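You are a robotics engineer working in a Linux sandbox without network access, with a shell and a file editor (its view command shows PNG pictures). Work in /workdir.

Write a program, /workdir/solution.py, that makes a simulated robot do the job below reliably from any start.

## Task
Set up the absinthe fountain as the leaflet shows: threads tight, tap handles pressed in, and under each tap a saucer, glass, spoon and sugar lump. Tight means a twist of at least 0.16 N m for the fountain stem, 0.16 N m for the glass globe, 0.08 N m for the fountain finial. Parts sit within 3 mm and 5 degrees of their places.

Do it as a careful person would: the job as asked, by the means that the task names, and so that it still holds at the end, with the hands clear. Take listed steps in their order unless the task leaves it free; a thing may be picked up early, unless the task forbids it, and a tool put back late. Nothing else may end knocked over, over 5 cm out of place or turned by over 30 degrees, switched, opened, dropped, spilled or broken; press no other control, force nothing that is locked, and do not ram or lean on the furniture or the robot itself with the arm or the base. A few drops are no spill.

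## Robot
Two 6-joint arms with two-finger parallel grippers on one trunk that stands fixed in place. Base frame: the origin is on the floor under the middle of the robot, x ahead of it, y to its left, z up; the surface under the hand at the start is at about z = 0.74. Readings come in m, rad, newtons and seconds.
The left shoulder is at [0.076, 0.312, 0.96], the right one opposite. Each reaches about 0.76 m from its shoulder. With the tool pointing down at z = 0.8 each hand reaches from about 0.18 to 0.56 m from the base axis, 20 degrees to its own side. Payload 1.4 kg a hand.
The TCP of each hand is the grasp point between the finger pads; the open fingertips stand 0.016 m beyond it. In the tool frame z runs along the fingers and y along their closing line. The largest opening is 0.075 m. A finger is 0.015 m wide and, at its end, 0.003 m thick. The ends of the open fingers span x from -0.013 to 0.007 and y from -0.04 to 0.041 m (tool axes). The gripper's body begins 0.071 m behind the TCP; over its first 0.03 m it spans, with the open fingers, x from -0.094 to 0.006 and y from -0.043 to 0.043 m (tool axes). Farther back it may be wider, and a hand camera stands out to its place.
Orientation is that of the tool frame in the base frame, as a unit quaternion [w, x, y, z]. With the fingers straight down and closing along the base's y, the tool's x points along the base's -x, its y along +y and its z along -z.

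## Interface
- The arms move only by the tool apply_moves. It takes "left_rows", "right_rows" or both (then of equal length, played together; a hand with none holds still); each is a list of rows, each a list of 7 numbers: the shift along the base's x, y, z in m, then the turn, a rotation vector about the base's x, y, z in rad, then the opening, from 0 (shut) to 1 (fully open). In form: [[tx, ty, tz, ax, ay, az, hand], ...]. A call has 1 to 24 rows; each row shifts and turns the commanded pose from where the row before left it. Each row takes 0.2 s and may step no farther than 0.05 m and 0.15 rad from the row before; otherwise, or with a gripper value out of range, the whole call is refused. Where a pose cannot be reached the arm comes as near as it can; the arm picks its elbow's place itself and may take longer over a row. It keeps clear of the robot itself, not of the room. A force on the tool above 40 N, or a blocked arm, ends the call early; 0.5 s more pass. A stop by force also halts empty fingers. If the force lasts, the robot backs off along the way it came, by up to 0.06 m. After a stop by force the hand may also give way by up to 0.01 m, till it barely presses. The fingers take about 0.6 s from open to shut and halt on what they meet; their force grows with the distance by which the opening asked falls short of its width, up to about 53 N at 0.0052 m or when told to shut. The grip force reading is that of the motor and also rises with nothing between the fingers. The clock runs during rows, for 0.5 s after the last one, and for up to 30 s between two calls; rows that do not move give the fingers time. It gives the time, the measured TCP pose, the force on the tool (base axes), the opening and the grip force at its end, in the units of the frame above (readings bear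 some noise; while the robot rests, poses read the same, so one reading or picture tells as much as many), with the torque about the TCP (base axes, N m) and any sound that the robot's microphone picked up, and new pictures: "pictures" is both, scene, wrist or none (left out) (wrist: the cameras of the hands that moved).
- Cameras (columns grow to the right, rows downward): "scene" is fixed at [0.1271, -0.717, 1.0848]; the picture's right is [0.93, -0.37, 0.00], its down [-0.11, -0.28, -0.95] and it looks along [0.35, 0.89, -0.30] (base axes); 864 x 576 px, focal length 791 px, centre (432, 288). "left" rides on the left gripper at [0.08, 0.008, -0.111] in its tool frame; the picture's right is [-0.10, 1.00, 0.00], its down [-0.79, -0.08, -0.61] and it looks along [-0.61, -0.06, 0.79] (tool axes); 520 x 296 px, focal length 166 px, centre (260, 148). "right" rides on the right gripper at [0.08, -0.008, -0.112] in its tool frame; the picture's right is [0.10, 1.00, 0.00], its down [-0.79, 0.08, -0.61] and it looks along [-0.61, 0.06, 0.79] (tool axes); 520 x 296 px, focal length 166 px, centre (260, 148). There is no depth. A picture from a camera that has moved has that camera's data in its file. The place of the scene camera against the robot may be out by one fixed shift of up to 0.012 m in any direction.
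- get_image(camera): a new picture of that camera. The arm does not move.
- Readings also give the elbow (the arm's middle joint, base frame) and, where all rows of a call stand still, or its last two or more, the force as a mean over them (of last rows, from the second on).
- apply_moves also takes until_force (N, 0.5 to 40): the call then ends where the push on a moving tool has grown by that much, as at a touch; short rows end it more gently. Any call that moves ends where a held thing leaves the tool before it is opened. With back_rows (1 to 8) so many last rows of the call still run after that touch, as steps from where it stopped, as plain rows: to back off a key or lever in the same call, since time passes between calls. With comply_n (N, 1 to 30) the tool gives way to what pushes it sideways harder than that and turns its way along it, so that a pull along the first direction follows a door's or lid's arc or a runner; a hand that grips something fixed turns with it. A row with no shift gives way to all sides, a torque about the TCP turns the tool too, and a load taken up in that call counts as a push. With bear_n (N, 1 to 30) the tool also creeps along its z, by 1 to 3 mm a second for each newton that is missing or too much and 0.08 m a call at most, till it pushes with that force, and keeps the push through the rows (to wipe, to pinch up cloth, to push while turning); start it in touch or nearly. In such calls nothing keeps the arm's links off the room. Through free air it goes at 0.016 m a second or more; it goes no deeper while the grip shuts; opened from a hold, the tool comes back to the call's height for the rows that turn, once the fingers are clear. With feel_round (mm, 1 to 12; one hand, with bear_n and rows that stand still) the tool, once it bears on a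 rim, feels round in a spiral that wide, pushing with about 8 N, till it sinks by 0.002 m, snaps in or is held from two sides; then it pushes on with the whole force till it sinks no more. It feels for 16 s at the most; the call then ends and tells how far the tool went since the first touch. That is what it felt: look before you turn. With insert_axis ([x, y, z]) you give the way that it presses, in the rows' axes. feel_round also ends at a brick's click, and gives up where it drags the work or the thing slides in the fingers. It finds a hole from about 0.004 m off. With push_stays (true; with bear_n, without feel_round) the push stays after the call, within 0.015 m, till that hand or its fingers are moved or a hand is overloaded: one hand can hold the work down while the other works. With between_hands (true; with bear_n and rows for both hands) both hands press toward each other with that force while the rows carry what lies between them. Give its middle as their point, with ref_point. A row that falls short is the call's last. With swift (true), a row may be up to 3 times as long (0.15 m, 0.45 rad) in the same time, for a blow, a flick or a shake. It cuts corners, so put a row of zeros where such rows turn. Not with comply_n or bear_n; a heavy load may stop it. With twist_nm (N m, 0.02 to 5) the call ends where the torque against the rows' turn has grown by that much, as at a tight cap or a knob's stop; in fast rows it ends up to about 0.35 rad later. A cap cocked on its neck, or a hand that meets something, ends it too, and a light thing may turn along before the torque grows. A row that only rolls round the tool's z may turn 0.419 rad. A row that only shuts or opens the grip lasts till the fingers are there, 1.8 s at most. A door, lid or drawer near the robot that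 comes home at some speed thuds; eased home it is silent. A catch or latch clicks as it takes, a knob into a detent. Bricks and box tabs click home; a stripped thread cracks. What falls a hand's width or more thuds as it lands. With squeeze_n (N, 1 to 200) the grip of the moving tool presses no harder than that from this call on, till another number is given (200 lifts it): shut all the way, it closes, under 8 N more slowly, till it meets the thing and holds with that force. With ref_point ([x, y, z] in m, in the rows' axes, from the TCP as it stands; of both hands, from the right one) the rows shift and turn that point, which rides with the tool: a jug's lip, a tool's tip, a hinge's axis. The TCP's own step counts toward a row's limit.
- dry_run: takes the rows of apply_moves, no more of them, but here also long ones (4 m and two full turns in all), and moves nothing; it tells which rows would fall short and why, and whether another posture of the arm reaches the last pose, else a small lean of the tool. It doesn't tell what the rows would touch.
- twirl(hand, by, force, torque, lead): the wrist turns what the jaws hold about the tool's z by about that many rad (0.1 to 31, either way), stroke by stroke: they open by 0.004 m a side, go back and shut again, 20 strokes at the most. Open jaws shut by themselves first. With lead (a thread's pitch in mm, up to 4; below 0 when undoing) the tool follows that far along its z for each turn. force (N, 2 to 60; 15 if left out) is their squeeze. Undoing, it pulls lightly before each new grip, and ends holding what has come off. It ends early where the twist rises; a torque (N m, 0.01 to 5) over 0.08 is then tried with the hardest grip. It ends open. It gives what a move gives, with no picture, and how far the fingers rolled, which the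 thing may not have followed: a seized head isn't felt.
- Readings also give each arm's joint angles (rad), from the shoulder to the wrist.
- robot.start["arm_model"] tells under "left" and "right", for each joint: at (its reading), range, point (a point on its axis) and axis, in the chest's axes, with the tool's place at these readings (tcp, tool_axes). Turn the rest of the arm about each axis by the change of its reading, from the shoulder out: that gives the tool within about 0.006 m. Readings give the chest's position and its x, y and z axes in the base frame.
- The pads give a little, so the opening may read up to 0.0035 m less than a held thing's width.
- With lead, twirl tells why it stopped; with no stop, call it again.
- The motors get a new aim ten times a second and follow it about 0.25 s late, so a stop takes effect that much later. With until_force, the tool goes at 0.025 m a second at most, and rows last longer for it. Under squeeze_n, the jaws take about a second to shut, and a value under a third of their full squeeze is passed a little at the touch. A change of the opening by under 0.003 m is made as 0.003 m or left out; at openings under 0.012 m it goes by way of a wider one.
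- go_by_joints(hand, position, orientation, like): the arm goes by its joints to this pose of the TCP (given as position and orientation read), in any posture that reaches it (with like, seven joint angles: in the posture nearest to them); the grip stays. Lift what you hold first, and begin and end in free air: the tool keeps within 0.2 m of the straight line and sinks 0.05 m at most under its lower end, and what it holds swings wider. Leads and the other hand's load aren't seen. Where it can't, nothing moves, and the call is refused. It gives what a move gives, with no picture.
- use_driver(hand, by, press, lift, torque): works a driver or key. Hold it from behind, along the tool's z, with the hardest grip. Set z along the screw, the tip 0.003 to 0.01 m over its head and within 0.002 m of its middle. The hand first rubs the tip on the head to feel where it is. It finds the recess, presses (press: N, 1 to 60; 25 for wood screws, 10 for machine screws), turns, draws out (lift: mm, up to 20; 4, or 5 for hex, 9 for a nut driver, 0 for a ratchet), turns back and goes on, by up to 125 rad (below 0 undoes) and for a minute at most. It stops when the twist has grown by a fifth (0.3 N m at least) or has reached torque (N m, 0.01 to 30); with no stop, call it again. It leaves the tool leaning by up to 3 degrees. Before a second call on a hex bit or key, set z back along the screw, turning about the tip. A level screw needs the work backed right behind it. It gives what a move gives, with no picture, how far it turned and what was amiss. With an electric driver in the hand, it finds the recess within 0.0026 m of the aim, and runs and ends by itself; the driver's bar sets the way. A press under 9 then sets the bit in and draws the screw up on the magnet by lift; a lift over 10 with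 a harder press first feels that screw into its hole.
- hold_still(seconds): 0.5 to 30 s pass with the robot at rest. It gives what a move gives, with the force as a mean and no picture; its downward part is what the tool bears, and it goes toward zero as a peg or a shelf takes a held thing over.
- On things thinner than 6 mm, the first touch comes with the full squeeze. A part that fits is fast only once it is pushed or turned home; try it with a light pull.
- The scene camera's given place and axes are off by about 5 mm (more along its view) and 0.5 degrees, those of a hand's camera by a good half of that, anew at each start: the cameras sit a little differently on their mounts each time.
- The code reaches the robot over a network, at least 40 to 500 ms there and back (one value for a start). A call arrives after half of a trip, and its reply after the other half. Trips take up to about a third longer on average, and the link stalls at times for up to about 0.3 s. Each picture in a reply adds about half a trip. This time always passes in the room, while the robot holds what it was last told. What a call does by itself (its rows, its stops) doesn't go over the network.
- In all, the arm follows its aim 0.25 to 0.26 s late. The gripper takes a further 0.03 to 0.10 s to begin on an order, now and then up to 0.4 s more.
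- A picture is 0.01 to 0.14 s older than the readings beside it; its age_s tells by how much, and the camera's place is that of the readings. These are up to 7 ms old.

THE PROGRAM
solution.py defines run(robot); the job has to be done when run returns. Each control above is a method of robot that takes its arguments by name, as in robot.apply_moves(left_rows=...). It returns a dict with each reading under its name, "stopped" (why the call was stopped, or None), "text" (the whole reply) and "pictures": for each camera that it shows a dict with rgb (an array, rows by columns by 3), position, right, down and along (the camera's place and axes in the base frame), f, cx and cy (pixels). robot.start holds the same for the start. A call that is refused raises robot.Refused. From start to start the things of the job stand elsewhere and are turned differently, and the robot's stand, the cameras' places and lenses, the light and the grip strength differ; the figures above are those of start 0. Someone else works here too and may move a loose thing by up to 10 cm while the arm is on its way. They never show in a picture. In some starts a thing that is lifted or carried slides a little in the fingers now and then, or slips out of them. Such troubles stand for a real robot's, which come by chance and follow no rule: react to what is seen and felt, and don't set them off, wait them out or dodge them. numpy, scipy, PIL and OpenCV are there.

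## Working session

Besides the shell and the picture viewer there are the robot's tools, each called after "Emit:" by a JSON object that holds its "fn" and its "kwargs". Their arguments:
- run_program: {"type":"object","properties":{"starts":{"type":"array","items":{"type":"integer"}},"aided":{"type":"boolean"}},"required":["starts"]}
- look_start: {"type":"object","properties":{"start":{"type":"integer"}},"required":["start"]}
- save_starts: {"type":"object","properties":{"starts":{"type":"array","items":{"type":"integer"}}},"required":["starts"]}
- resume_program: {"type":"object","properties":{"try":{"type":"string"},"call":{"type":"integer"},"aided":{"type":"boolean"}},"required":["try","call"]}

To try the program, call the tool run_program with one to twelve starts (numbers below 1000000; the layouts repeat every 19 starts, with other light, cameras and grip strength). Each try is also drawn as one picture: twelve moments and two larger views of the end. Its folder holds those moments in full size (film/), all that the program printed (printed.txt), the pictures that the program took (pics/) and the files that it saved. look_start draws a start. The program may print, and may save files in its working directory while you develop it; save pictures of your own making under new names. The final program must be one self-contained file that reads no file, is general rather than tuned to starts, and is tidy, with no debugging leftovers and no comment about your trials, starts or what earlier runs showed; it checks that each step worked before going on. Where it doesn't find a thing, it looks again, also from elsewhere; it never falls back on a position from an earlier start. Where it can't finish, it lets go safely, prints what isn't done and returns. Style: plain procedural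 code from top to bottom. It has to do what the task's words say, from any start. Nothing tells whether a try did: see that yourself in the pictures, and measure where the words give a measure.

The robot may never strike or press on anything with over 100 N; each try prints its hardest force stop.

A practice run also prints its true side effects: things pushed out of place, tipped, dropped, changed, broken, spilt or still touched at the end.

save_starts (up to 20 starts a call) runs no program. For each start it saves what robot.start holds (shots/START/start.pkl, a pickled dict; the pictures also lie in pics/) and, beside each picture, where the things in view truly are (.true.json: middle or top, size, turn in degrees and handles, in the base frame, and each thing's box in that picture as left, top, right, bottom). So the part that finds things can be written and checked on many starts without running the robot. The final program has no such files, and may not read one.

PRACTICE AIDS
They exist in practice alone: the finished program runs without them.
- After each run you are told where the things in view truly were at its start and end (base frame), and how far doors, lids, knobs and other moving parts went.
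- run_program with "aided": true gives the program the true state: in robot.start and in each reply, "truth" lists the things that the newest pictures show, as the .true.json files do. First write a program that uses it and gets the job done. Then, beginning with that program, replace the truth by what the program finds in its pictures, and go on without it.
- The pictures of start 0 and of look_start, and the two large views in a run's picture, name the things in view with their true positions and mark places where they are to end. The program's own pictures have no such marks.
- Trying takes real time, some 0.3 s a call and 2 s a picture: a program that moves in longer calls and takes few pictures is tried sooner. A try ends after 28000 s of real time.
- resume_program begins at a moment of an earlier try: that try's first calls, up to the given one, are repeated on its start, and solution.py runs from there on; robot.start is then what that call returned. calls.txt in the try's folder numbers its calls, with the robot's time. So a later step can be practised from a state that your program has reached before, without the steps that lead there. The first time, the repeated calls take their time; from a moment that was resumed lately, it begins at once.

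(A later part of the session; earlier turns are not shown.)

```bash
cd /workdir; cat src/grip.py src/survey.py src/seats.py src/look.py
```

```text
def across(low, high, width, cost=0.0):
    """A hold across a round part's axis, between two heights."""
    return (0, 0, low), (0, 0, high), EY, width, cost


HOLDS = {
    "stem": [across(34, 46, 18.2, 0.3), across(80, 100, 30.4), across(105, 150, 22, 0.5), across(155, 183, 17), across(204, 206, 28.8)],
    "bar": [((0, 0, 10), (0, 0, 12), (np.sin(a), np.cos(a), 0), 35.6, 0.0) for a in rad([-35, -20, 0, 20, 35])]
           + [((28, 0, 9.2), (45, 0, 9.2), (0, np.cos(a), np.sin(a)), 9.8, 1.5) for a in rad([-30, 0, 30])],
    "washer": [across(1.5, 1.5, 31.8)],
    "globe": [across(1, 4, 50), across(133, 138, 65.6)],
    "handle": [((0, y, 20), (0, y, 28), EX, 21.6, 0.0) for y in (-2, 2)] + [((0, 0, 26), (0, 0, 29), EY, 5.4, 0.0), across(3, 7, 9, 2.0)],
    "guard": [across(106, 110, 13.4), across(106, 110, 13.4), across(60, 90, 5.8, 0.3)],
    "lid": [across(33, 34, 4.4)],
    "crowned lid": [across(44, 47, 21.6)],
    "finial": [across(16, 19, 21.6)],
    "saucer": [((0, 46, 14.5), (0, 48, 15.9), (0, -0.575, 0.818), 3.0, 0.0)],
    "glass": [across(48, 52, 41.2), across(14, 19, 12, 0.3), across(84, 100, 59, 0.6), across(116, 121, 66.5, 1.2)],
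    "spoon": [((-62, 0, 1), (-50, 0, 1), EY, 10.2, 0.0), ((-22, 0, 1), (-14, 0, 1), EY, 42, 0.5)],
    "sugar": [((0, 0, 9), (0, 0, 12), EY, 15.6, 0.0)],
}
SPARES = {"saucer": (3.3, 4), "guard": (4, 6), "lid": (4, 6), "sugar": (4, 6)}
PAD = np.array([(x, 0, z) for z in (16, 13, 10, 7, 4, 0, -4, -9, -15, -22, -29) for x in np.linspace(6, -9 - 0.7 * (16 - z), 7)]) / 1000
CORNER_BALLS = [0, 4, 47, 53, 54, 58, 101, 107, -1]


def grips_of(thing, count=3600):
    """Many ways to hold a kind of thing: tool poses in its frame, with widths, openings and costs."""
    kind = thing.kind
    if kind not in S.grips:
        choice = rng.integers(len(HOLDS[kind]), size=count)
        low, high, closing, width, cost = (np.array(column, float)[choice] for column in zip(*HOLDS[kind]))
        contact, closing = (low + rng.uniform(size=(count, 1)) * (high - low)) / 1000, unit(closing) * rng.choice([-1, 1], (count, 1))
        R = tool_frame(np.cross(closing, rng.normal(size=(count, 3))), closing)
        depth = rng.choice([0.0145, 0.013, 0.012, 0.01, 0.008, 0.005, 0.001, -0.003], count)
        aside = np.where(rng.uniform(size=count) < 0.35, rng.uniform(0.0, 0.003, count), 0.25 * depth - 0.005)
        frames = pose(R, contact - R[..., 0] * aside[:, None] - R[..., 2] * depth[:, None])
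        width, spare = width / 1000, rng.choice(SPARES.get(kind, (3.5, 5, 7, 7, 11)), count) / 1000

        def room(points):
            return pieces_distance(thing.shape.pieces, carry(frames, points).reshape(-1, 3)).reshape(count, -1)

        bite = room(np.concatenate([PAD + np.outer(side * width / 2, EY)[:, None] for side in (-1, 1)], 1)).min(1)
        width, opening = width - 2 * bite, np.minimum(width - 2 * bite + 2 * spare, MAX_GAP)
        free = (room(hand_balls("left", opening)) - HAND_RADII).min(1)
        kept = (np.abs(bite) < (0.003 if kind in ("stem", "glass") else 0.0012)) & (free > (0.001 if kind in SPARES else 0.003))
        cost = cost + 4 * ramp(depth, 0.007, 0.016) ** 3 + 0.3 * ramp(depth, 0.002, -0.004) + 0.8 * ramp(free, 0.009, 0.003) + (0.5 + 300 * aside) * (aside > 0)
        S.grips[kind] = Bag(frames=frames[kept], contact=contact[kept], width=width[kept], opening=opening[kept], cost=cost[kept])
    return S.grips[kind]


def grip_number(grips, k):
    return Bag(frame=grips.frames[k], contact=grips.contact[k], width=grips.width[k], opening=grips.opening[k])


def like_places(form, place, count=24):
    """The places at which a thing looks the same as at this one."""
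    count = form.folds or count
    return place @ pose(axis_turn(2, np.arange(count) * 2 * np.pi / count))


def site(form, place, entry=None, skip=(), turn=0.0, slack=((0, 0),), count=24):
    """Where a thing is or is to go.

    It comes straight down from the height of the entry, may touch the things in skip and has then to be turned clockwise.
    Slack lists the tilts and heights at which it may be let go.
    """
    choices = [(shifted(like, lift * up()) @ turn_about(form.centre, tilt * EX), lift, 6 * abs(tilt) + 100 * lift)
               for (tilt, lift), like in product(slack, like_places(form, place, count))]
    places, lifts, costs = map(np.array, zip(*choices))
    checks = [pose(p=np.outer((entry or 0.02) - lifts, up()))]
    checks += [np.broadcast_to(turn_about(place[:3, 3], -turn * up()), places.shape)] * (turn > 0)
    return Bag(origin=place[:3, 3], places=places, costs=costs, checks=checks, entry=entry, skip=skip, turn=turn)


def strain(form, places, contact, closing):
    """The cost of the turning load that a thing's weight puts on a grip."""
    moment = 9.81 * form.mass * np.cross(form.weight_at - contact, places[..., 2, :3])
    return 5 * np.abs((moment * closing).sum(-1)) + 2 * norm(moment, axis=-1)


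def posture_cost(q, reach):
    return 1.5 * ramp(reach, 0.25, 0) ** 2 + 0.15 * (q[..., 4] - np.pi / 2) ** 2 + 0.08 * q[..., 5] ** 2


def over_table(hand, T, openings):
    return (carry(inv(S.table) @ T, hand_balls(hand, openings)[:, CORNER_BALLS])[..., 2] - HAND_RADII[CORNER_BALLS]).min(1)


def hold_table(hand, thing, where, grips, allowed=None, most=1200):
    """The cost of holding a thing at each of a site's places with each of the grips."""
    allowed = np.arange(len(grips.cost)) if allowed is None else allowed
    costs = np.full((len(where.places), len(grips.cost)), np.inf)
    T = where.places[:, None] @ grips.frames[allowed]
    q, reach = solve(hand, T)
    p, g = np.nonzero(reach > 0)
    T, q, reach, g = T[p, g], q[p, g], reach[p, g], allowed[g]
    for check in where.checks:
        reach = np.minimum(reach, solve(hand, check[p] @ T)[1])
    cost = where.costs[p] + grips.cost[g] / 2 + strain(thing.shape, where.places[p], grips.contact[g], grips.frames[g, :3, 1])
    kept = np.nonzero((over_table(hand, T, grips.opening[g]) > 0) & (reach > 0))[0]
    kept = kept[np.argsort((cost + posture_cost(q, reach))[kept] + rng.exponential(1.0, len(kept)))[:3 * most]]
    for some in np.split(kept, range(most // 2, len(kept), most // 2)):
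        if len(some) and np.isfinite(costs).sum() < most / 4:
            spare = np.minimum(reach[some], laden_room(hand, q[some], thing.shape, where.places[p[some]]))
            room = clearance(hand, q[some], grips.opening[g[some]], (thing.name,), load=False, partner=False)
            total = cost[some] + posture_cost(q[some], spare) + 2 * ramp(room, 0.008, 0) ** 3
            costs[p[some], g[some]] = np.where((room > 0) & (spare > 0), total, np.inf)
    return costs


def hold_costs(hand, thing, where, allowed=None, most=1200):
    """For each grip of a thing, the least cost of holding it so at a site, and at which of the site's places."""
    costs = hold_table(hand, thing, where, grips_of(thing), allowed, most)
    return costs.min(0), where.places[costs.argmin(0)]


def passage(hand, thing, place, grip, where):
    """How the empty hand gets to a thing at a place, and how the thing gets away from there; or None."""
    T, kept = place @ grip.frame, (thing.pose, thing.in_hand, S.held[hand])
    thing.pose, S.held[hand] = place, None
    empty = way_out(hand, T, grip.opening)
    thing.in_hand, S.held[hand] = inv(grip.frame), thing
    loaded = None
    if empty and where.entry is None:
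        loaded = way_out(hand, T, grip.width, True, where.skip)
    elif empty:
        rise = where.entry - (place[:3, 3] - where.origin) @ up()
        shifts = np.outer(np.linspace(0, rise, int(rise / 0.008) + 2)[1:], up())
        turned = [turn_about(place[:3, 3], -share * where.turn * up()) @ shifted(T, shifts[0]) for share in (0.3, 0.6, 1)]
        q, reach = solve(hand, np.concatenate([shifted(T, shifts), turned]))
        room = min(clearance(hand, q, grip.width, load=False, partner=False).min(),
                   clearance(hand, q, grip.width, where.skip, partner=False).min())
        loaded = Bag(shifts=shifts, cost=posture_cost(q, reach).max() / 2) if reach.min() > 0 and room > 0.0005 else None
    thing.pose, thing.in_hand, S.held[hand] = kept
    return Bag(place=place, empty=empty.shifts, loaded=loaded.shifts, cost=empty.cost + loaded.cost) if loaded else None


def best_move(hand, thing, here, source, there, target, tries=14):
    """The best grip that works at two sites, given the hold costs of both."""
    grips, total, best = grips_of(thing), source[0] + target[0], None
    for _ in range(tries):
        k = total.argmin()
        if total[k] >= (best.cost - 1.2 if best else np.inf):
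            break
        grip = grip_number(grips, k)
        start = passage(hand, thing, source[1][k], grip, here)
        end = start and passage(hand, thing, target[1][k], grip, there)
        if end and (not best or total[k] + start.cost + end.cost < best.cost):
            best = Bag(hand=hand, grip=grip, start=start, end=end, site=there, cost=total[k] + start.cost + end.cost)
        total = total + 0.5 * (norm(source[1][:, :3] @ grips.frames - source[1][k, :3] @ grip.frame, axis=(1, 2)) < 0.25)
        total[k] = np.inf
    return best


def free_spots(thing, count=5000):
    """Places on the table, or in a recess of the plinth, where a thing could be put down."""
    form, plinth = thing.shape, S.things["plinth"]
    rests = np.array([pose(p=-carry(rest, form.links[:, 0])[:, 2].min() * EZ) @ rest for rest in form.rests[:2]])
    x, y = (rng.uniform(-1, 1, (count, 2)) * TABLE_HALF).T
    places = on_table(x, y, rng.uniform(-np.pi, np.pi, count), rests[rng.integers(len(rests), size=count)])
    points = carry(places, form.skin[::len(form.skin) // 50 + 1])
    local = carry(inv(S.table), points)
    inside = ((np.abs(local[..., :2]) < TABLE_HALF - 0.025).all(-1) | (local[..., 2] > 0.012)).all(1) & (local[..., 0].max(1) < TABLE_HALF[0] - 0.04)
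    places = places[inside][room_for(points[inside], 0.0, (thing.name, "room")) > 0.015]
    recesses = [plinth.pose @ at(x, 0, 17) for x in (-117.5, 117.5) if thing.kind in ("globe", "stem", "glass", "guard", "crowned lid")]
    return np.array([r for r in recesses if room_for(carry(r, form.skin), 0.0, (thing.name, "room", "plinth")) > 0.015] + list(places[:1000]))


def spot_site(thing, spot):
    return site(thing.shape, spot, 0.03, ("room", "plinth"), count=24)


def likely_grips(costs, count=60):
    return np.argsort(costs + rng.exponential(0.5, len(costs)))[:min(count, np.isfinite(costs).sum())]


def promise(thing, spots, holds, draws=50):
    """A quick guess at the cost of holding a thing at each of many spots with a grip that also works at another site."""
    grips, result = grips_of(thing), np.full(len(spots), np.inf)
    spins = like_places(thing.shape, np.eye(4))
    for hand, (costs, _) in holds.items():
        if np.isfinite(costs).any():
            g = rng.choice(likely_grips(costs), (len(spots), draws))
            T = spots[:, None] @ spins[rng.integers(len(spins), size=g.shape)] @ grips.frames[g]
            q, reach = solve(hand, T)
            s, d = np.nonzero(reach > 0.05)
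            cost = costs[g[s, d]] + posture_cost(q[s, d], reach[s, d]) + grips.cost[g[s, d]] / 2
            np.minimum.at(result, s, np.where(over_table(hand, T[s, d], grips.opening[g[s, d]]) > 0, cost, np.inf))
    return result


def link(thing, there, holds):
    """The hand that holds a thing best both at a site and at the one of the hold costs, with that cost and its hold costs there."""
    held = {hand: hold_costs(hand, thing, there, likely_grips(costs), 40) for hand, (costs, _) in holds.items()}
    hand = min(held, key=lambda hand: (held[hand][0] + holds[hand][0]).min())
    return Bag(hand=hand, held=held[hand], cost=(held[hand][0] + holds[hand][0]).min())


def plan_move(thing, goal, depth=1):
    """The next move that brings a thing to its goal: straight there, or to a free spot from which it gets on better."""
    engaged = norm(thing.pose[:3, 3] - goal.origin) < 0.015
    here = site(thing.shape, thing.pose, goal.entry if engaged else None, goal.skip if engaged else (), count=36)
    targets = {hand: hold_costs(hand, thing, goal) for hand in HANDS}
    moves = [best_move(hand, thing, here, hold_costs(hand, thing, here, np.nonzero(np.isfinite(target[0]))[0]), goal, target)
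             for hand, target in targets.items()]
    best = min(filter(None, moves), key=lambda move: move.cost, default=None)
    limit = best.cost if best else np.inf
    if limit < 7:
        return best
    sources, spots = {hand: hold_costs(hand, thing, here) for hand in HANDS}, free_spots(thing)
    ahead, stops = promise(thing, spots, targets), []
    guesses = promise(thing, spots, sources) + ahead
    for k in np.argsort(guesses + rng.exponential(0.7, len(spots)))[:min(np.isfinite(guesses).sum(), 60)]:
        there = spot_site(thing, spots[k])
        first = link(thing, there, sources)
        last = link(thing, there, targets) if first.cost < np.inf else first
        stops += [(first.cost + last.cost, there, first, last)] * bool(last.cost < np.inf)
        if len(stops) == 16:
            break
    for cost, there, first, last in sorted(stops, key=lambda stop: stop[0]):
        move = 0.6 * cost + 3 < limit and best_move(first.hand, thing, here, sources[first.hand], there, first.held, 6)
        onward = move and best_move(last.hand, thing, there, last.held, goal, targets[last.hand], 6)
        if onward and 0.6 * (move.cost + onward.cost) + 1.5 < limit:
            best, limit = move, 0.6 * (move.cost + onward.cost) + 1.5
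    if best is None and depth and any(np.isfinite(costs).any() for costs, _ in sources.values()):
        for k in np.argsort(ahead + 2 * (spots[:, 2, 2] < 0.9) + 4 * norm(spots[:, :3, 3] - thing.pose[:3, 3], axis=1) + rng.exponential(0.5, len(spots)))[:4]:
            best = best or plan_move(thing, spot_site(thing, spots[k]), 0)
    return best


def landing(thing, where):
    """How a held thing gets to a site with the grip as it is, or None."""
    grip = thing.grip
    grip.frame = inv(thing.in_hand)
    single = Bag(frames=grip.frame[None], contact=grip.contact[None], opening=np.array([grip.opening]), cost=np.zeros(1))
    costs, best = hold_table(thing.hand, thing, where, single)[:, 0], None
    for k in np.argsort(costs)[:8]:
        way = costs[k] < (best.cost - 0.3 if best else np.inf) and passage(thing.hand, thing, where.places[k], grip, where)
        if way and (not best or way.cost + costs[k] < best.cost):
            best, way.cost = way, way.cost + costs[k]
    return best
TABLE_Z = 0.74
SURVEY = {
    "left": [(0.32, 0.40, 0.93, 10, 100, 10), (0.34, 0.50, 0.95, -50, 90, -40), (0.42, 0.61, 0.95, -30, 50, -30),
             (0.40, 0.68, 0.94, 30, 70, 20), (0.45, 0.58, 0.94, 40, 60, -20), (0.32, 0.58, 1.15, 10, 50, 60),
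             (0.38, 0.56, 0.93, -10, 40, -10), (0.30, 0.49, 0.93, -10, 55, -70), (0.45, 0.30, 0.93, 30, 45, -40),
             (0.45, 0.33, 0.93, -60, 90, 50), (0.45, 0.11, 0.93, -60, 45, 20), (0.35, 0.11, 0.93, 0, 65, -10),
             (0.35, 0.19, 1.15, 0, 50, 50), (0.36, 0.15, 0.93, 40, 35, 70), (0.42, 0.10, 0.93, -60, 90, -50)],
    "right": [(0.34, -0.35, 0.95, 90, 85, 60), (0.40, -0.38, 0.93, 60, 40, 20), (0.45, -0.28, 0.93, 70, 95, -50),
              (0.41, -0.01, 1.15, 50, 55, -100), (0.39, 0.11, 0.93, 60, 75, -70), (0.43, 0.15, 1.05, 20, 35, -50),
              (0.38, 0.10, 0.93, 60, 40, -100), (0.40, -0.02, 0.93, 40, 70, 20), (0.29, 0.01, 0.95, -40, 90, -30),
              (0.37, 0.11, 0.93, 50, 75, 50), (0.36, -0.03, 0.95, 10, 45, 70), (0.40, -0.20, 0.93, 50, 40, 60),
              (0.46, -0.10, 0.93, 0, 62, 0), (0.46, -0.26, 0.93, 0, 62, 0), (0.33, -0.22, 0.93, 0, 85, 0)]}


def rest_joints(hand):
    return solve(hand, pose(aim(rad(35) * SIDE[hand], rad(75)), (0.27, 0.47 * SIDE[hand], 1.03)))[0]


def park(hand):
    if np.abs(joints(hand) - rest_joints(hand)).max() > 0.1:
        travel(hand, rest_joints(hand))


def begin(robot):
    S.robot, S.now, S.things, S.views = robot, robot.start, {}, []
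    for hand in HANDS:
        S.offset[hand], S.flex[hand], S.mount[hand] = np.zeros(6), USUAL_FLEX.copy(), nominal_mount(hand)
        S.held[hand], S.sag[hand], S.gap[hand], S.aim[hand] = None, np.zeros(6), gap(hand), fk(hand, read_joints(hand))
    add_thing("table", shape(block((150, -1500, 0), (1500, 1500, 1000 * TABLE_Z), GREY)), np.eye(4))
    add_thing("unknown", shape(block((200, -1500, 700), (1500, 1500, 885), GREY), block((560, -1500, 700), (1500, 1500, 1020), GREY)), np.eye(4))


def survey():
    """Looks over the table from many sides and calibrates both arms from those pictures."""
    views = []
    park("right")
    for hand in HANDS:
        for k, (x, y, z, *angles) in enumerate(SURVEY[hand]):
            S.gap[hand] = MAX_GAP * (k % 2)
            travel(hand, solve(hand, pose(aim(*rad(angles)), (x, y, z)))[0], 1.05, 0.012)
            send(hand, [aimed(hand)] * 2)
            views.append(snap(hand))
            describe(views[-1])
        park(hand)
    calibrate(views, match_views(views))
    return views
def fitting(mouth, stop=0, slack=((0, 0),), thread=0.0, feels=True):
    """How a part meets its seat, in mm over it: where it first engages and how far it goes down freely.

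    Slack lists tilts (rad) and further heights at which it may be let go, thread is the twist (N m) that it needs,
    and a part that feels has to find a hole or a pin.
    """
    return Bag(mouth=mouth / 1000, stop=stop / 1000, slack=[(tilt, lift / 1000) for tilt, lift in slack], thread=thread, feels=feels)


FITTINGS = {
    "stem": fitting(13, 5, thread=0.16),
    "bar": fitting(30),
    "washer": fitting(11.6, slack=((0, 0), (0, 3))),
    "globe": fitting(8.6, 4, thread=0.16),
    "handle": fitting(13.7, 4),
    "guard": fitting(121.4, slack=((0, 7), (0, 10), (0, 13))),
    "finial": fitting(8.6, 3, thread=0.08),
    "crowned lid": fitting(7.6),
    "saucer": fitting(3, slack=((0, 0), (0, 2)), feels=False),
    "glass": fitting(14, feels=False),
    "spoon": fitting(0, feels=False),
    "sugar": fitting(0, slack=((0, 0), (0.2, 1), (-0.2, 1)), feels=False),
}


def family(thing):
    """A thing and all that it is mounted on."""
    return [thing] + family(thing.parent) if thing else []


def seat_site(thing, parent, seat):
    how = FITTINGS[thing.kind]
    skip = tuple(t.name for t in family(parent) + [t for t in S.things.values() if t.parent is parent and t.kind in ("washer", "guard")])
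    return site(thing.shape, shifted(parent.pose @ seat, how.stop * up()), how.mouth - how.stop + 0.012, skip, 1.0 * (how.thread > 0), how.slack)
LEAST_SUPPORT = {"glass": 0.11, "globe": 0.1, "sugar": 0.18, "saucer": 0.18, "spoon": 0.18}


def look(hand):
    send(hand, [aimed(hand)])
    return snap(hand)


def viewpoint(hand, point, rise, shun=(), skip=(), near=0.12, facing=(), count=6000):
    """Joint angles at which a hand's camera has a clear, near view of a point, or None.

    It looks down by about the angle of rise and across the shunned directions, and keeps off the other arm at the joint angles it faces.
    """
    bearing = np.arctan2(point[1] - 0.3 * SIDE[hand], point[0] - 0.06)
    R = aim(bearing + rng.uniform(-1.5, 1.5, count), rng.uniform(-0.4, 1.9, count), rng.normal(size=count) * 0.6)
    ray = unit(np.c_[rng.uniform(-0.9, 0.9, count), rng.uniform(-0.55, 0, count), np.ones(count)]) * near * 4 ** rng.uniform(size=(count, 1))
    T = pose(R, point - (R @ carry(S.mount[hand], ray)[..., None])[..., 0])
    q, reach = solve(hand, T)
    eyes = carry(T, S.mount[hand][:3, 3])
    ways = unit(eyes - point)
    cost = np.log(norm(ray, axis=1)) + np.abs(np.arcsin(ways[:, 2]) - rise) + 0.4 * np.abs(ray[:, 0] / ray[:, 2]) + 0.3 * posture_cost(q, reach)
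    cost += sum(1.2 * np.maximum(ways @ unit(way), 0) ** 2 for way in shun)
    others = [arm_balls(other(hand), angles, gap(other(hand))) for angles in [joints(other(hand)), *facing]]
    skip = (*skip, *[thing.name for thing in S.held.values() if thing])
    order = np.nonzero(reach > 0.02)[0]
    for some in np.array_split(order[np.argsort(cost[order])], len(order) // 80 + 1):
        line = point + (eyes[some, None] - point) * np.linspace(0.12, 0.9, 16)[:, None]
        some = some[np.minimum(room_for(line, 0.0, skip), room_between(line, 0.0, others[0])) > 0.004] if len(some) else some
        if len(some):
            balls = arm_balls(hand, q[some], gap(hand))
            clear = (clearance(hand, q[some]) > 0.025) & (np.min([room_between(balls, RADII, arm) for arm in others], 0) > 0.04)
            if clear.any():
                return q[some[clear][0]]
    return None


def resting(thing, shift=0.003):
    """The guess that a thing rests where it was last seen."""
    tilt, turn = (0.004, 0.03) if thing.parent or thing.kind == "plinth" else (0.01 if thing.pose[:3, 2] @ up() > 0.99 else 0.03, 0.1)
    return guess(thing.shape, thing.pose, doubt(thing.pose, shift, 0.0012, tilt, turn, up()), [thing.name])


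def holding(thing, start=None):
    """The guess that a thing is still in the hand, though it may have turned about the closing line and slid between the pads."""
    start = thing.in_hand if start is None else start
    A = np.kron(np.eye(2), start[:3, :3].T)
    A[3:, :3] = np.cross(thing.grip.contact, start[:3, :3]).T
    return guess(thing.shape, start, A @ np.diag(np.square([0.03, 0.08, 0.03, 0.003, 0.001, 0.003])) @ A.T, [thing.name], thing.hand)


def borne_out(thing, result):
    """Whether the newest picture that shows enough of a fitted thing agrees with it."""
    shown = result.each[result.counts >= 15]
    return not len(shown) or min(result.support, 1.4 * shown[-1]) > LEAST_SUPPORT.get(thing.kind, 0.22)


def difference(form, a, b):
    """How far apart (m) and how turned (rad) two places of a shape are, leaving out what its symmetry hides."""
    off = inv(a) @ b
    spin, span = np.arctan2(off[1, 0] - off[0, 1], off[0, 0] + off[1, 1]), 2 * np.pi / max(form.folds, 1)
    tilt = np.arccos(np.clip(off[2, 2], -1, 1))
    return norm(carry(off, form.centre) - form.centre), np.hypot(tilt, ((spin + span / 2) % span - span / 2) * (form.folds > 0))


def shift_thing(thing, place):
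    """Sets a thing's place, and takes along what is mounted on it."""
    for child in [t for t in S.things.values() if t.parent is thing]:
        shift_thing(child, place @ inv(thing.pose) @ child.pose)
    thing.pose = place


def check_place(thing, views, shift=0.003):
    """Fits a resting thing anew; tells whether it is still as it was planned for."""
    result = fit([resting(thing, shift)], views, (shift + 0.001, shift, 0.002, 0.001, 0.0005, 0.0003))
    note("place", thing, result, views)  # dev
    if not borne_out(thing, result):
        thing.lost = True
        raise Trouble(f"the {thing.name} is not where it was")
    shift_thing(thing, result.place)


def check_hold(thing, views):
    """Finds how a thing sits in the hand."""
    result = fit([holding(thing)], views, (0.005, 0.003, 0.002, 0.001, 0.0005, 0.0003))
    note("hold", thing, result, views)  # dev
    if result.support < 1.5 * LEAST_SUPPORT.get(thing.kind, 0.22):
        contact, down = carry(thing.in_hand, thing.grip.contact), -unit(up() @ tool(thing.hand)[:3, :3] * (1, 0, 1))
        tries = [(fit([holding(thing, pose(p=slide * down) @ turn_about(contact, turn * EY) @ thing.in_hand)], views, (0.004, 0.002, 0.001, 0.0005)),
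                  0.03 * abs(turn) + slide) for turn in np.arange(-7, 8) * 0.2 for slide in (0, 0.008, 0.016)]
        best = max(tries, key=lambda t: t[0].support * min(1, t[0].counts.sum() / 40) - t[1])[0]
        note("hold again", thing, best, views)  # dev
        result = best if best.support > 1.4 * result.support + 0.03 else result
    thing.in_hand = result.place
```

```bash
cd /workdir; cat src/handle.py src/job.py t/h.py t/x15.py t/mk.py
```

```text
SQUEEZE = {"stem": 60, "bar": 40, "washer": 6, "globe": 35, "glass": 20, "sugar": 6}


def joints_for(hand, T):
    q, reach = solve(hand, T)
    if np.min(reach) < -0.03:
        raise Trouble(f"a pose is out of the {hand} arm's reach")
    return q


def set_fingers(hand, opening, **options):
    send(hand, [aimed(hand)] * 3, opening, **options)


def reach_round(thing, hand, grip, way, from_afar=True):
    """Brings the open fingers round a thing, looking at it anew on the way there."""
    park(other(hand))
    thing.pose, S.gap[hand], views = way.place, grip.opening, []
    back = -(way.place @ grip.frame)[:3, 2]
    shifts = way.empty[-1] + np.array([0.05 * (back + up()), 0.07 * up(), 0.07 * back, 0.03 * (back + up())])
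    q, reach = solve(hand, shifted(way.place @ grip.frame, shifts))
    for shift in [*shifts[(reach > 0) & (clearance(hand, q) > 0.02) & from_afar][:1], way.empty[-1]]:
        travel(hand, joints_for(hand, shifted(thing.pose @ grip.frame, shift)))
        views.append(look(hand))
        check_place(thing, views)
        if norm(carry(thing.pose, grip.contact) - carry(way.place, grip.contact)) > 0.008 or difference(thing.shape, way.place, thing.pose)[1] > 0.12:
            raise Trouble(f"the {thing.name} lies otherwise than was thought")
    settle(hand, joints_for(hand, shifted(thing.pose @ grip.frame, way.empty[-1])), tolerance=0.0015)
    follow(hand, joints_for(hand, shifted(thing.pose @ grip.frame, np.r_[way.empty[::-1], [np.zeros(3)]])), 0.3)
    settle(hand, joints_for(hand, thing.pose @ grip.frame), tolerance=0.0015)
    check_place(thing, views + [snap(hand)], 0.002)
    settle(hand, joints_for(hand, thing.pose @ grip.frame))


def has_hold(hand, width):
    return max(width - 0.005, 0.4 * width) < gap(hand) < width + 0.005


def withdraw(hand, opening, shifts):
    """Opens the fingers and draws them straight away."""
    T = tool(hand)
    set_fingers(hand, opening)
    follow(hand, solve(hand, shifted(T, shifts))[0], 0.3)


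def pick(thing, move):
    hand, grip = move.hand, move.grip
    reach_round(thing, hand, grip, move.start)
    set_fingers(hand, 0, squeeze_n=SQUEEZE.get(thing.kind, 30))
    log("  shut, expected %.1f" % (grip.width * 1000), felt(hand))  # dev
    if not has_hold(hand, grip.width):
        withdraw(hand, grip.opening, move.start.empty)
        raise Trouble(f"the fingers did not close on the {thing.name}")
    T, grip.width = tool(hand), gap(hand)
    thing.in_hand = inv(T) @ thing.pose
    thing.in_hand[1, 3] -= carry(thing.in_hand, grip.contact)[1]
    thing.hand, thing.grip, thing.parent, S.held[hand] = hand, grip, None, thing
    follow(hand, solve(hand, shifted(T, move.start.loaded))[0], 0.3)
    view = look(hand)
    still_held(thing)
    check_hold(thing, [view])


def let_go(thing):
    thing.pose, thing.since = world_pose(thing), S.now["clock"]
    S.held[thing.hand] = thing.hand = None


def still_held(thing):
    if not has_hold(thing.hand, thing.grip.width) and gap(thing.hand) < 0.5 * thing.grip.width:
        let_go(thing)
        thing.lost = True
        raise Trouble(f"the {thing.name} slipped out of the fingers")


def over(thing, place, heights):
    """Joint angles that hold a thing at heights over a place."""
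    return joints_for(thing.hand, shifted(place, np.multiply.outer(heights, up())) @ inv(thing.in_hand))


def height_over(thing, place):
    return (world_pose(thing)[:3, 3] - place[:3, 3]) @ up()


def push_at(hand, point, force):
    """The twist and push at the tool that make a downward force at a point."""
    return np.r_[np.cross(point - tool(hand)[:3, 3], -force * up()), -force * up()]


def lower(thing, place, height, tolerance=0.0008):
    """Brings a held thing's foot straight up or down, and then precisely, to a height over a place."""
    follow(thing.hand, over(thing, place, np.linspace(height_over(thing, place), height, 5)[1:]), 0.25)
    settle(thing.hand, over(thing, place, height), thing.in_hand[:3, 3], tolerance)


def feel_in(thing, place, mouth):
    """Presses a held thing lightly on the mouth that it rests on and moves it round in a spiral till it sinks."""
    hand = thing.hand
    for turn in range(6):
        angles = (turn - 1 + np.linspace(0, 1, 15)[1:]) * 2 * np.pi if turn else np.zeros(3)
        offsets = 0.0002 * angles[:, None] * np.c_[np.cos(angles), np.sin(angles)] @ S.table[:3, :2].T
        q = joints_for(hand, shifted(place, offsets + mouth * up()) @ inv(thing.in_hand))
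        send(hand, motor_aim(hand, q, push_at(hand, place[:3, 3], 2.5)))
        log("  feel", turn, (world_pose(thing)[:3, 3] - place[:3, 3]) * 1000, "mouth %.1f" % (mouth * 1000), felt(hand))  # dev
        if height_over(thing, place) < mouth - 0.0025:
            return True
    return False


def insert(thing, place, mouth):
    """Takes a held thing from just over the mouth down to its place; gives that place as it was felt."""
    hand = thing.hand
    follow(hand, over(thing, place, mouth - 0.004), 0.15)
    log("  in?", (world_pose(thing)[:3, 3] - place[:3, 3]) * 1000, "mouth %.1f" % (mouth * 1000), felt(hand))  # dev
    if height_over(thing, place) > mouth - 0.0025:
        if not feel_in(thing, place, mouth):
            follow(hand, over(thing, place, [mouth, mouth + 0.012]), 0.25)
            raise Trouble(f"the {thing.name} did not go in")
        place = shifted(place, 0.6 * (world_pose(thing)[:3, 3] - place[:3, 3] - height_over(thing, place) * up()))
    for height in [*np.arange(mouth - 0.018, 0.004, -0.025), 0]:
        follow(hand, over(thing, place, np.linspace(height_over(thing, place), height, 4)[1:]), 0.25)
        if height_over(thing, place) > height + 0.005 and not feel_in(thing, place, height_over(thing, place)):
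            follow(hand, over(thing, place, np.linspace(height, mouth + 0.012, 8)[1:]), 0.25)
            raise Trouble(f"the {thing.name} stuck on its way in")
    log("  down", (world_pose(thing)[:3, 3] - place[:3, 3]) * 1000, felt(hand))  # dev
    return place


def release(thing, place, way):
    """Leaves a held thing at its place; the weight of a heavy one is handed over before the fingers open."""
    hand, q = thing.hand, over(thing, place, 0.0)
    let_go(thing)
    if thing.shape.mass > 0.1:
        follow(hand, q, 0.25)
    thing.pose = place
    withdraw(hand, thing.grip.opening, way.empty)


def hover(thing, way):
    """Carries a held thing to the top of its way down."""
    park(other(thing.hand))
    try:
        travel(thing.hand, over(thing, way.place, way.loaded[-1] @ up()), 0.8)
    finally:
        still_held(thing)


def put_down(thing, way):
    hand, planned = thing.hand, thing.in_hand
    hover(thing, way)
    check_hold(thing, [look(hand)])
    if difference(thing.shape, planned, thing.in_hand)[1] > 0.12:
        raise Trouble(f"the {thing.name} turned in the fingers")
    lower(thing, way.place, 0.0005, 0.0012)
    release(thing, way.place, way)
    check_place(thing, [look(hand)], 0.004)


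def post_helper(thing, way, point, parent):
    """Brings the other hand's camera to where it sees a point across the view of the working hand; tells whether it could."""
    hand, helper = thing.hand, other(thing.hand)
    T = way.place @ inv(thing.in_hand)
    facing = solve(hand, shifted(T, np.array([np.zeros(3), way.empty[-1]])))[0]
    own = carry(tool(hand), S.mount[hand][:3, 3]) - point
    goal = viewpoint(helper, point, 0.35, [own, -own], [parent.name], facing=facing)
    if goal is not None:
        travel(helper, goal)
        send(helper, [aimed(helper)])
    return goal is not None


def align(thing, parent, hands):
    """Fits a held thing and what it is to go on together, in new pictures."""
    views = [snap(hand) for hand in hands]
    still_held(thing)
    carried, base = holding(thing), resting(parent)
    fit([carried, base], views)
    note("align", thing, carried, views); note("align", parent, base, views)  # dev
    if not borne_out(thing, carried):
        check_hold(thing, views)
        carried, base = holding(thing), resting(parent)
        fit([carried, base], views)
    if not borne_out(parent, base):
        family(parent)[-1].lost = True
        raise Trouble(f"the {parent.name} is not where it was")
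    thing.in_hand = carried.place
    shift_thing(parent, base.place)


def inspect(thing, parent, seat, hands):
    """Fits a thing that has been left on its seat, and tells how far (m, rad) it is off."""
    views = [look(hand) for hand in hands]
    placed, base = guess(thing.shape, thing.pose, doubt(thing.pose, 0.003, 0.003, 0.04, 0.08, up()), [thing.name]), resting(parent, 0.001)
    fit([placed, base], views)
    note("inspect", thing, placed, views); note("inspect", parent, base, views)  # dev
    if not borne_out(thing, placed):
        thing.lost = True
        raise Trouble(f"the {thing.name} is not on its seat")
    thing.pose = placed.place
    log("  off", dpose(base.place @ seat, placed.place), "%.1f mm %.1f deg" % tuple(np.array(difference(thing.shape, base.place @ seat, placed.place)) * (1000, 57.3)))  # dev
    return difference(thing.shape, base.place @ seat, placed.place)


def mount(thing, parent, seat, way):
    """Carries a held thing over its seat, lines it up by sight, and leaves it there."""
    how, hand, planned = FITTINGS[thing.kind], thing.hand, thing.in_hand
    relative, mouth = inv(parent.pose) @ way.place, way.loaded[-1] @ up() - 0.012
    hover(thing, way)
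    hands = [hand] + [other(hand)] * post_helper(thing, way, way.place[:3, 3] + (mouth + 0.004) * up(), parent)
    for height in (mouth + 0.004, mouth + 0.002):
        align(thing, parent, hands)
        shift, turn = difference(thing.shape, planned, thing.in_hand)
        if shift > 0.012 or turn > 0.15:
            raise Trouble(f"the {thing.name} moved in the fingers")
        settle(hand, over(thing, parent.pose @ relative, height_over(thing, parent.pose @ relative)), thing.in_hand[:3, 3], 0.002)
        lower(thing, parent.pose @ relative, height, 0.0006)
    place = parent.pose @ relative
    if how.feels:
        place = insert(thing, place, mouth)
    else:
        lower(thing, place, 0.0007)
    if how.thread:
        park(other(hand))
        place, way, hands = start_thread(thing, place, way), None, [hand]
    else:
        release(thing, place, way)
    return hands
def fetch(thing, goal):
    """Picks a thing up; gives the site that it is to be carried to."""
    move = plan_move(thing, goal)
    if move is None:
        raise Trouble(f"no way to take the {thing.name}")
    log("=====", thing.name, told(move), "final" if move.site is goal else "stop")  # dev
    pick(thing, move)
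    return None if move.site is goal else move.site


def install(thing, parent, seat):
    stop = None
    for _ in range(10):
        try:
            if thing.lost:
                raise RuntimeError("lost")
            goal = seat_site(thing, parent, seat)
            if thing.hand is None:
                stop = fetch(thing, goal)
            way = landing(thing, stop or goal)
            if way is None:
                raise RuntimeError("no landing")
            if stop:
                put_down(thing, way)
                continue
            hands = mount(thing, parent, seat, way)
            shift, turn = inspect(thing, parent, seat, hands)
            if shift < 0.0025 and turn < 0.07:
                thing.parent = parent
                thing.pose = pose((parent.pose @ seat)[:3, :3], thing.pose[:3, 3])
                checkpoint(thing.name.replace(" ", ""))  # dev
                return thing
        except Trouble as trouble:
            log("TROUBLE", trouble)  # dev
import pickle,time,traceback
np.set_printoptions(precision=1,suppress=True,linewidth=220)
START=int(os.getcwd().split('start')[-1].split('_')[0]) if 'start' in os.getcwd() else 0
LOGF=open('log.txt','a');CALLS=[];COUNT=[0];KEPT=[]
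def log(*a): print('%5.0f'%S.now['clock'],*a,file=LOGF,flush=True)
class Counted:
    def __init__(s,r): s.r=r;s.start=r.start;s.Refused=r.Refused
    def __getattr__(s,n):
        def f(**k):
            out=getattr(s.r,n)(**k);COUNT[0]+=1
            CALLS.append((COUNT[0],n,k,{a:b for a,b in out.items() if a not in('pictures','arm_model','text')},{h:S.aim[h].copy() for h in HANDS}))
            extra=[l for l in out['text'].split('\n') if l and not l.startswith(('left_','right_','clock','chest','left joints allow','right joints allow','stops so far'))]
            if extra and n!='get_image': log('   #%d'%COUNT[0],n,' | '.join(extra)[:260])
            return out
        return f
def load_state(point):
    d=pickle.load(open(point,'rb'));things=d.pop('things');held=d.pop('held');COUNT[0]=d.pop('count');d.pop('last');S.__dict__.update(d);S.things={}
    for n,t in things.items(): add_thing(n,SURROUNDINGS if n=='room' else SHAPES[t['kind']],t['pose']).__dict__.update(t)
    for t in S.things.values(): t.parent=S.things.get(t.parent)
    S.held={h:S.things.get(n) for h,n in held.items()}
def restore(robot,point=None):
    begin(Counted(robot))
    if point: return load_state(point)
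    d=pickle.load(open(f'/workdir/runs/{"006" if START<12 else "008"}_start{START}/survey.pkl','rb'))
    S.offset,S.flex,S.mount=d['offset'],d['flex'],d['mount'];S.things={}
    S.table,P=pickle.load(open(f'/workdir/t/found{START}.pkl','rb'))
    for n,p in P.items(): add_thing(n,SHAPES[n.rstrip(' 12')],p)
    add_thing('room',SURROUNDINGS,S.table)
    pl=S.things['plinth']
    if pl.pose[1,0]>0: pl.pose=pl.pose@at(turn=(0,0,180))
def things_state():
    return {n:{k:(v.name if k=='parent' and v else v) for k,v in t.__dict__.items() if k!='shape'} for n,t in S.things.items() if n=='room' or t.kind in SHAPES}
def checkpoint(name):
    d={k:v for k,v in S.__dict__.items() if k not in('robot','now','views','fields','grips','things','held','pairs')}
    d['things']=things_state();d['held']={h:t and t.name for h,t in S.held.items()};d['count']=COUNT[0];d['last']=S.now if 'pictures' not in S.now else {k:v for k,v in S.now.items() if k!='pictures'}
    pickle.dump(d,open(f'cp_{name}.pkl','wb'));log('checkpoint',name,'call',COUNT[0],'cpu %.0f'%time.process_time())
SHOTS=[]
def shot(v,items,X,r,label='',skip=()):
    z=unit(X-v.pose[:3,3]);x=unit(np.cross(z,EZ));T=pose(np.stack([x,np.cross(z,x),z],1),X);xs=np.linspace(-r,r,320);ys=xs[30:290];eye=v.pose[:3,3]
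    u=np.float32(project(v,carry(T,np.stack([*np.meshgrid(xs,ys),np.zeros((len(ys),len(xs)))],-1)))[0]);im=cv2.remap(v.rgb,u[...,0],u[...,1],cv2.INTER_CUBIC)
    for form,place in items:
        e=edges_in(v,form,place,screens_before(v,carry(place,form.centre),form.size,skip),most=150);d=e.points-eye;L=carry(inv(T),eye+d*(((X-eye)@z)/(d@z))[:,None])
        for a,b,_ in L: cv2.circle(im,(int((a-xs[0])/(xs[1]-xs[0])*16),int((b-ys[0])/(xs[1]-xs[0])*16)),11,(0,255,0),-1,cv2.LINE_AA,4)
    os.makedirs('ov',exist_ok=True);cv2.putText(im,'%d %s'%(len(SHOTS),label),(3,14),0,.45,(255,255,0),1);cv2.imwrite('ov/%03d.jpg'%len(SHOTS),im[...,::-1]);SHOTS.append(label)
def note(what,thing,r,views):
    k=len(SHOTS);os.makedirs('fits',exist_ok=True)
    for v,f in list(zip(views,r.frames))[-2 if what in('align','inspect') else -1:]: shot(v,[(r.form,f@r.place)],carry(f@r.place,r.form.centre),r.form.size*1.15+.006,what+' '+thing.name,r.skip)
    for v in views:
        if not hasattr(v,'saved'): v.saved=len(KEPT);KEPT.append(1);pickle.dump({a:(cv2.imencode('.png',b)[1] if a in('rgb','mask') else b) for a,b in v.__dict__.items()},open('fits/v%03d.pkl'%v.saved,'wb'))
    pickle.dump(dict(what=what,name=thing.name,start=r.start,place=r.place,prior=r.prior,hand=r.hand,views=[v.saved for v in views],things=things_state(),table=S.table),open('fits/f%03d.pkl'%k,'wb'))
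    log('  [%d]'%k,what,thing.name,dpose(r.start,r.place),'sup',(r.each*100).astype(int),r.counts.astype(int))
def dpose(A,B):
    return ('d%s r%s'%((B[:3,3]-A[:3,3])*1000,np.degrees(rotvec(B[:3,:3]@A[:3,:3].T)))).replace('  ',' ').replace('[ ','[')
def felt(hand):
    return 'F%s M%s gap %.1f grip %.0f'%(np.array(S.now.get(hand+'_mean force',S.now[hand+'_force'])),S.now[hand+'_moment'],gap(hand)*1000,S.now[hand+'_grip_force'])
def told(m):
    p=lambda w:np.degrees(np.arcsin(-(w.place@m.grip.frame)[2,2]))
    return '%s c%.1f at %s w%.0f/%.0f p%.0f/%.0f to %s'%(m.hand,m.cost,m.grip.contact*1000,m.grip.width*1000,m.grip.opening*1000,p(m.start),p(m.end),m.end.place[:3,3]*1000)
def run(robot):
    try: main(robot)
    except Exception: log(traceback.format_exc());print(traceback.format_exc()[-600:])
    log('end cpu %.0f'%time.process_time());pickle.dump(CALLS,open('calls.pkl','wb'))
def main(robot):
    restore(robot);T=S.things;pl=T['plinth'];park('right')
    for k,x in ((1,117.5),(2,-117.5)):
        s=install(T['saucer %d'%k],pl,at(x,0,17))
        g=install(T['glass %d'%k],s,at(z=4.3))
        p=install(T['spoon %d'%k],g,at(z=124.5,turn=(0,0,90)))
        install(T['sugar %d'%k],p,at(z=2))
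import sys
parts=["import os\nos.environ['OPENBLAS_NUM_THREADS']='1'\n"]+[open(f'/workdir/src/{m}.py').read().strip('\n') for m in open('/workdir/src/ORDER').read().split()]
parts+=[open('/workdir/t/'+f).read() for f in sys.argv[1:]]
open('/workdir/solution.py','w').write('\n\n\n'.join(parts)+'\n')
```

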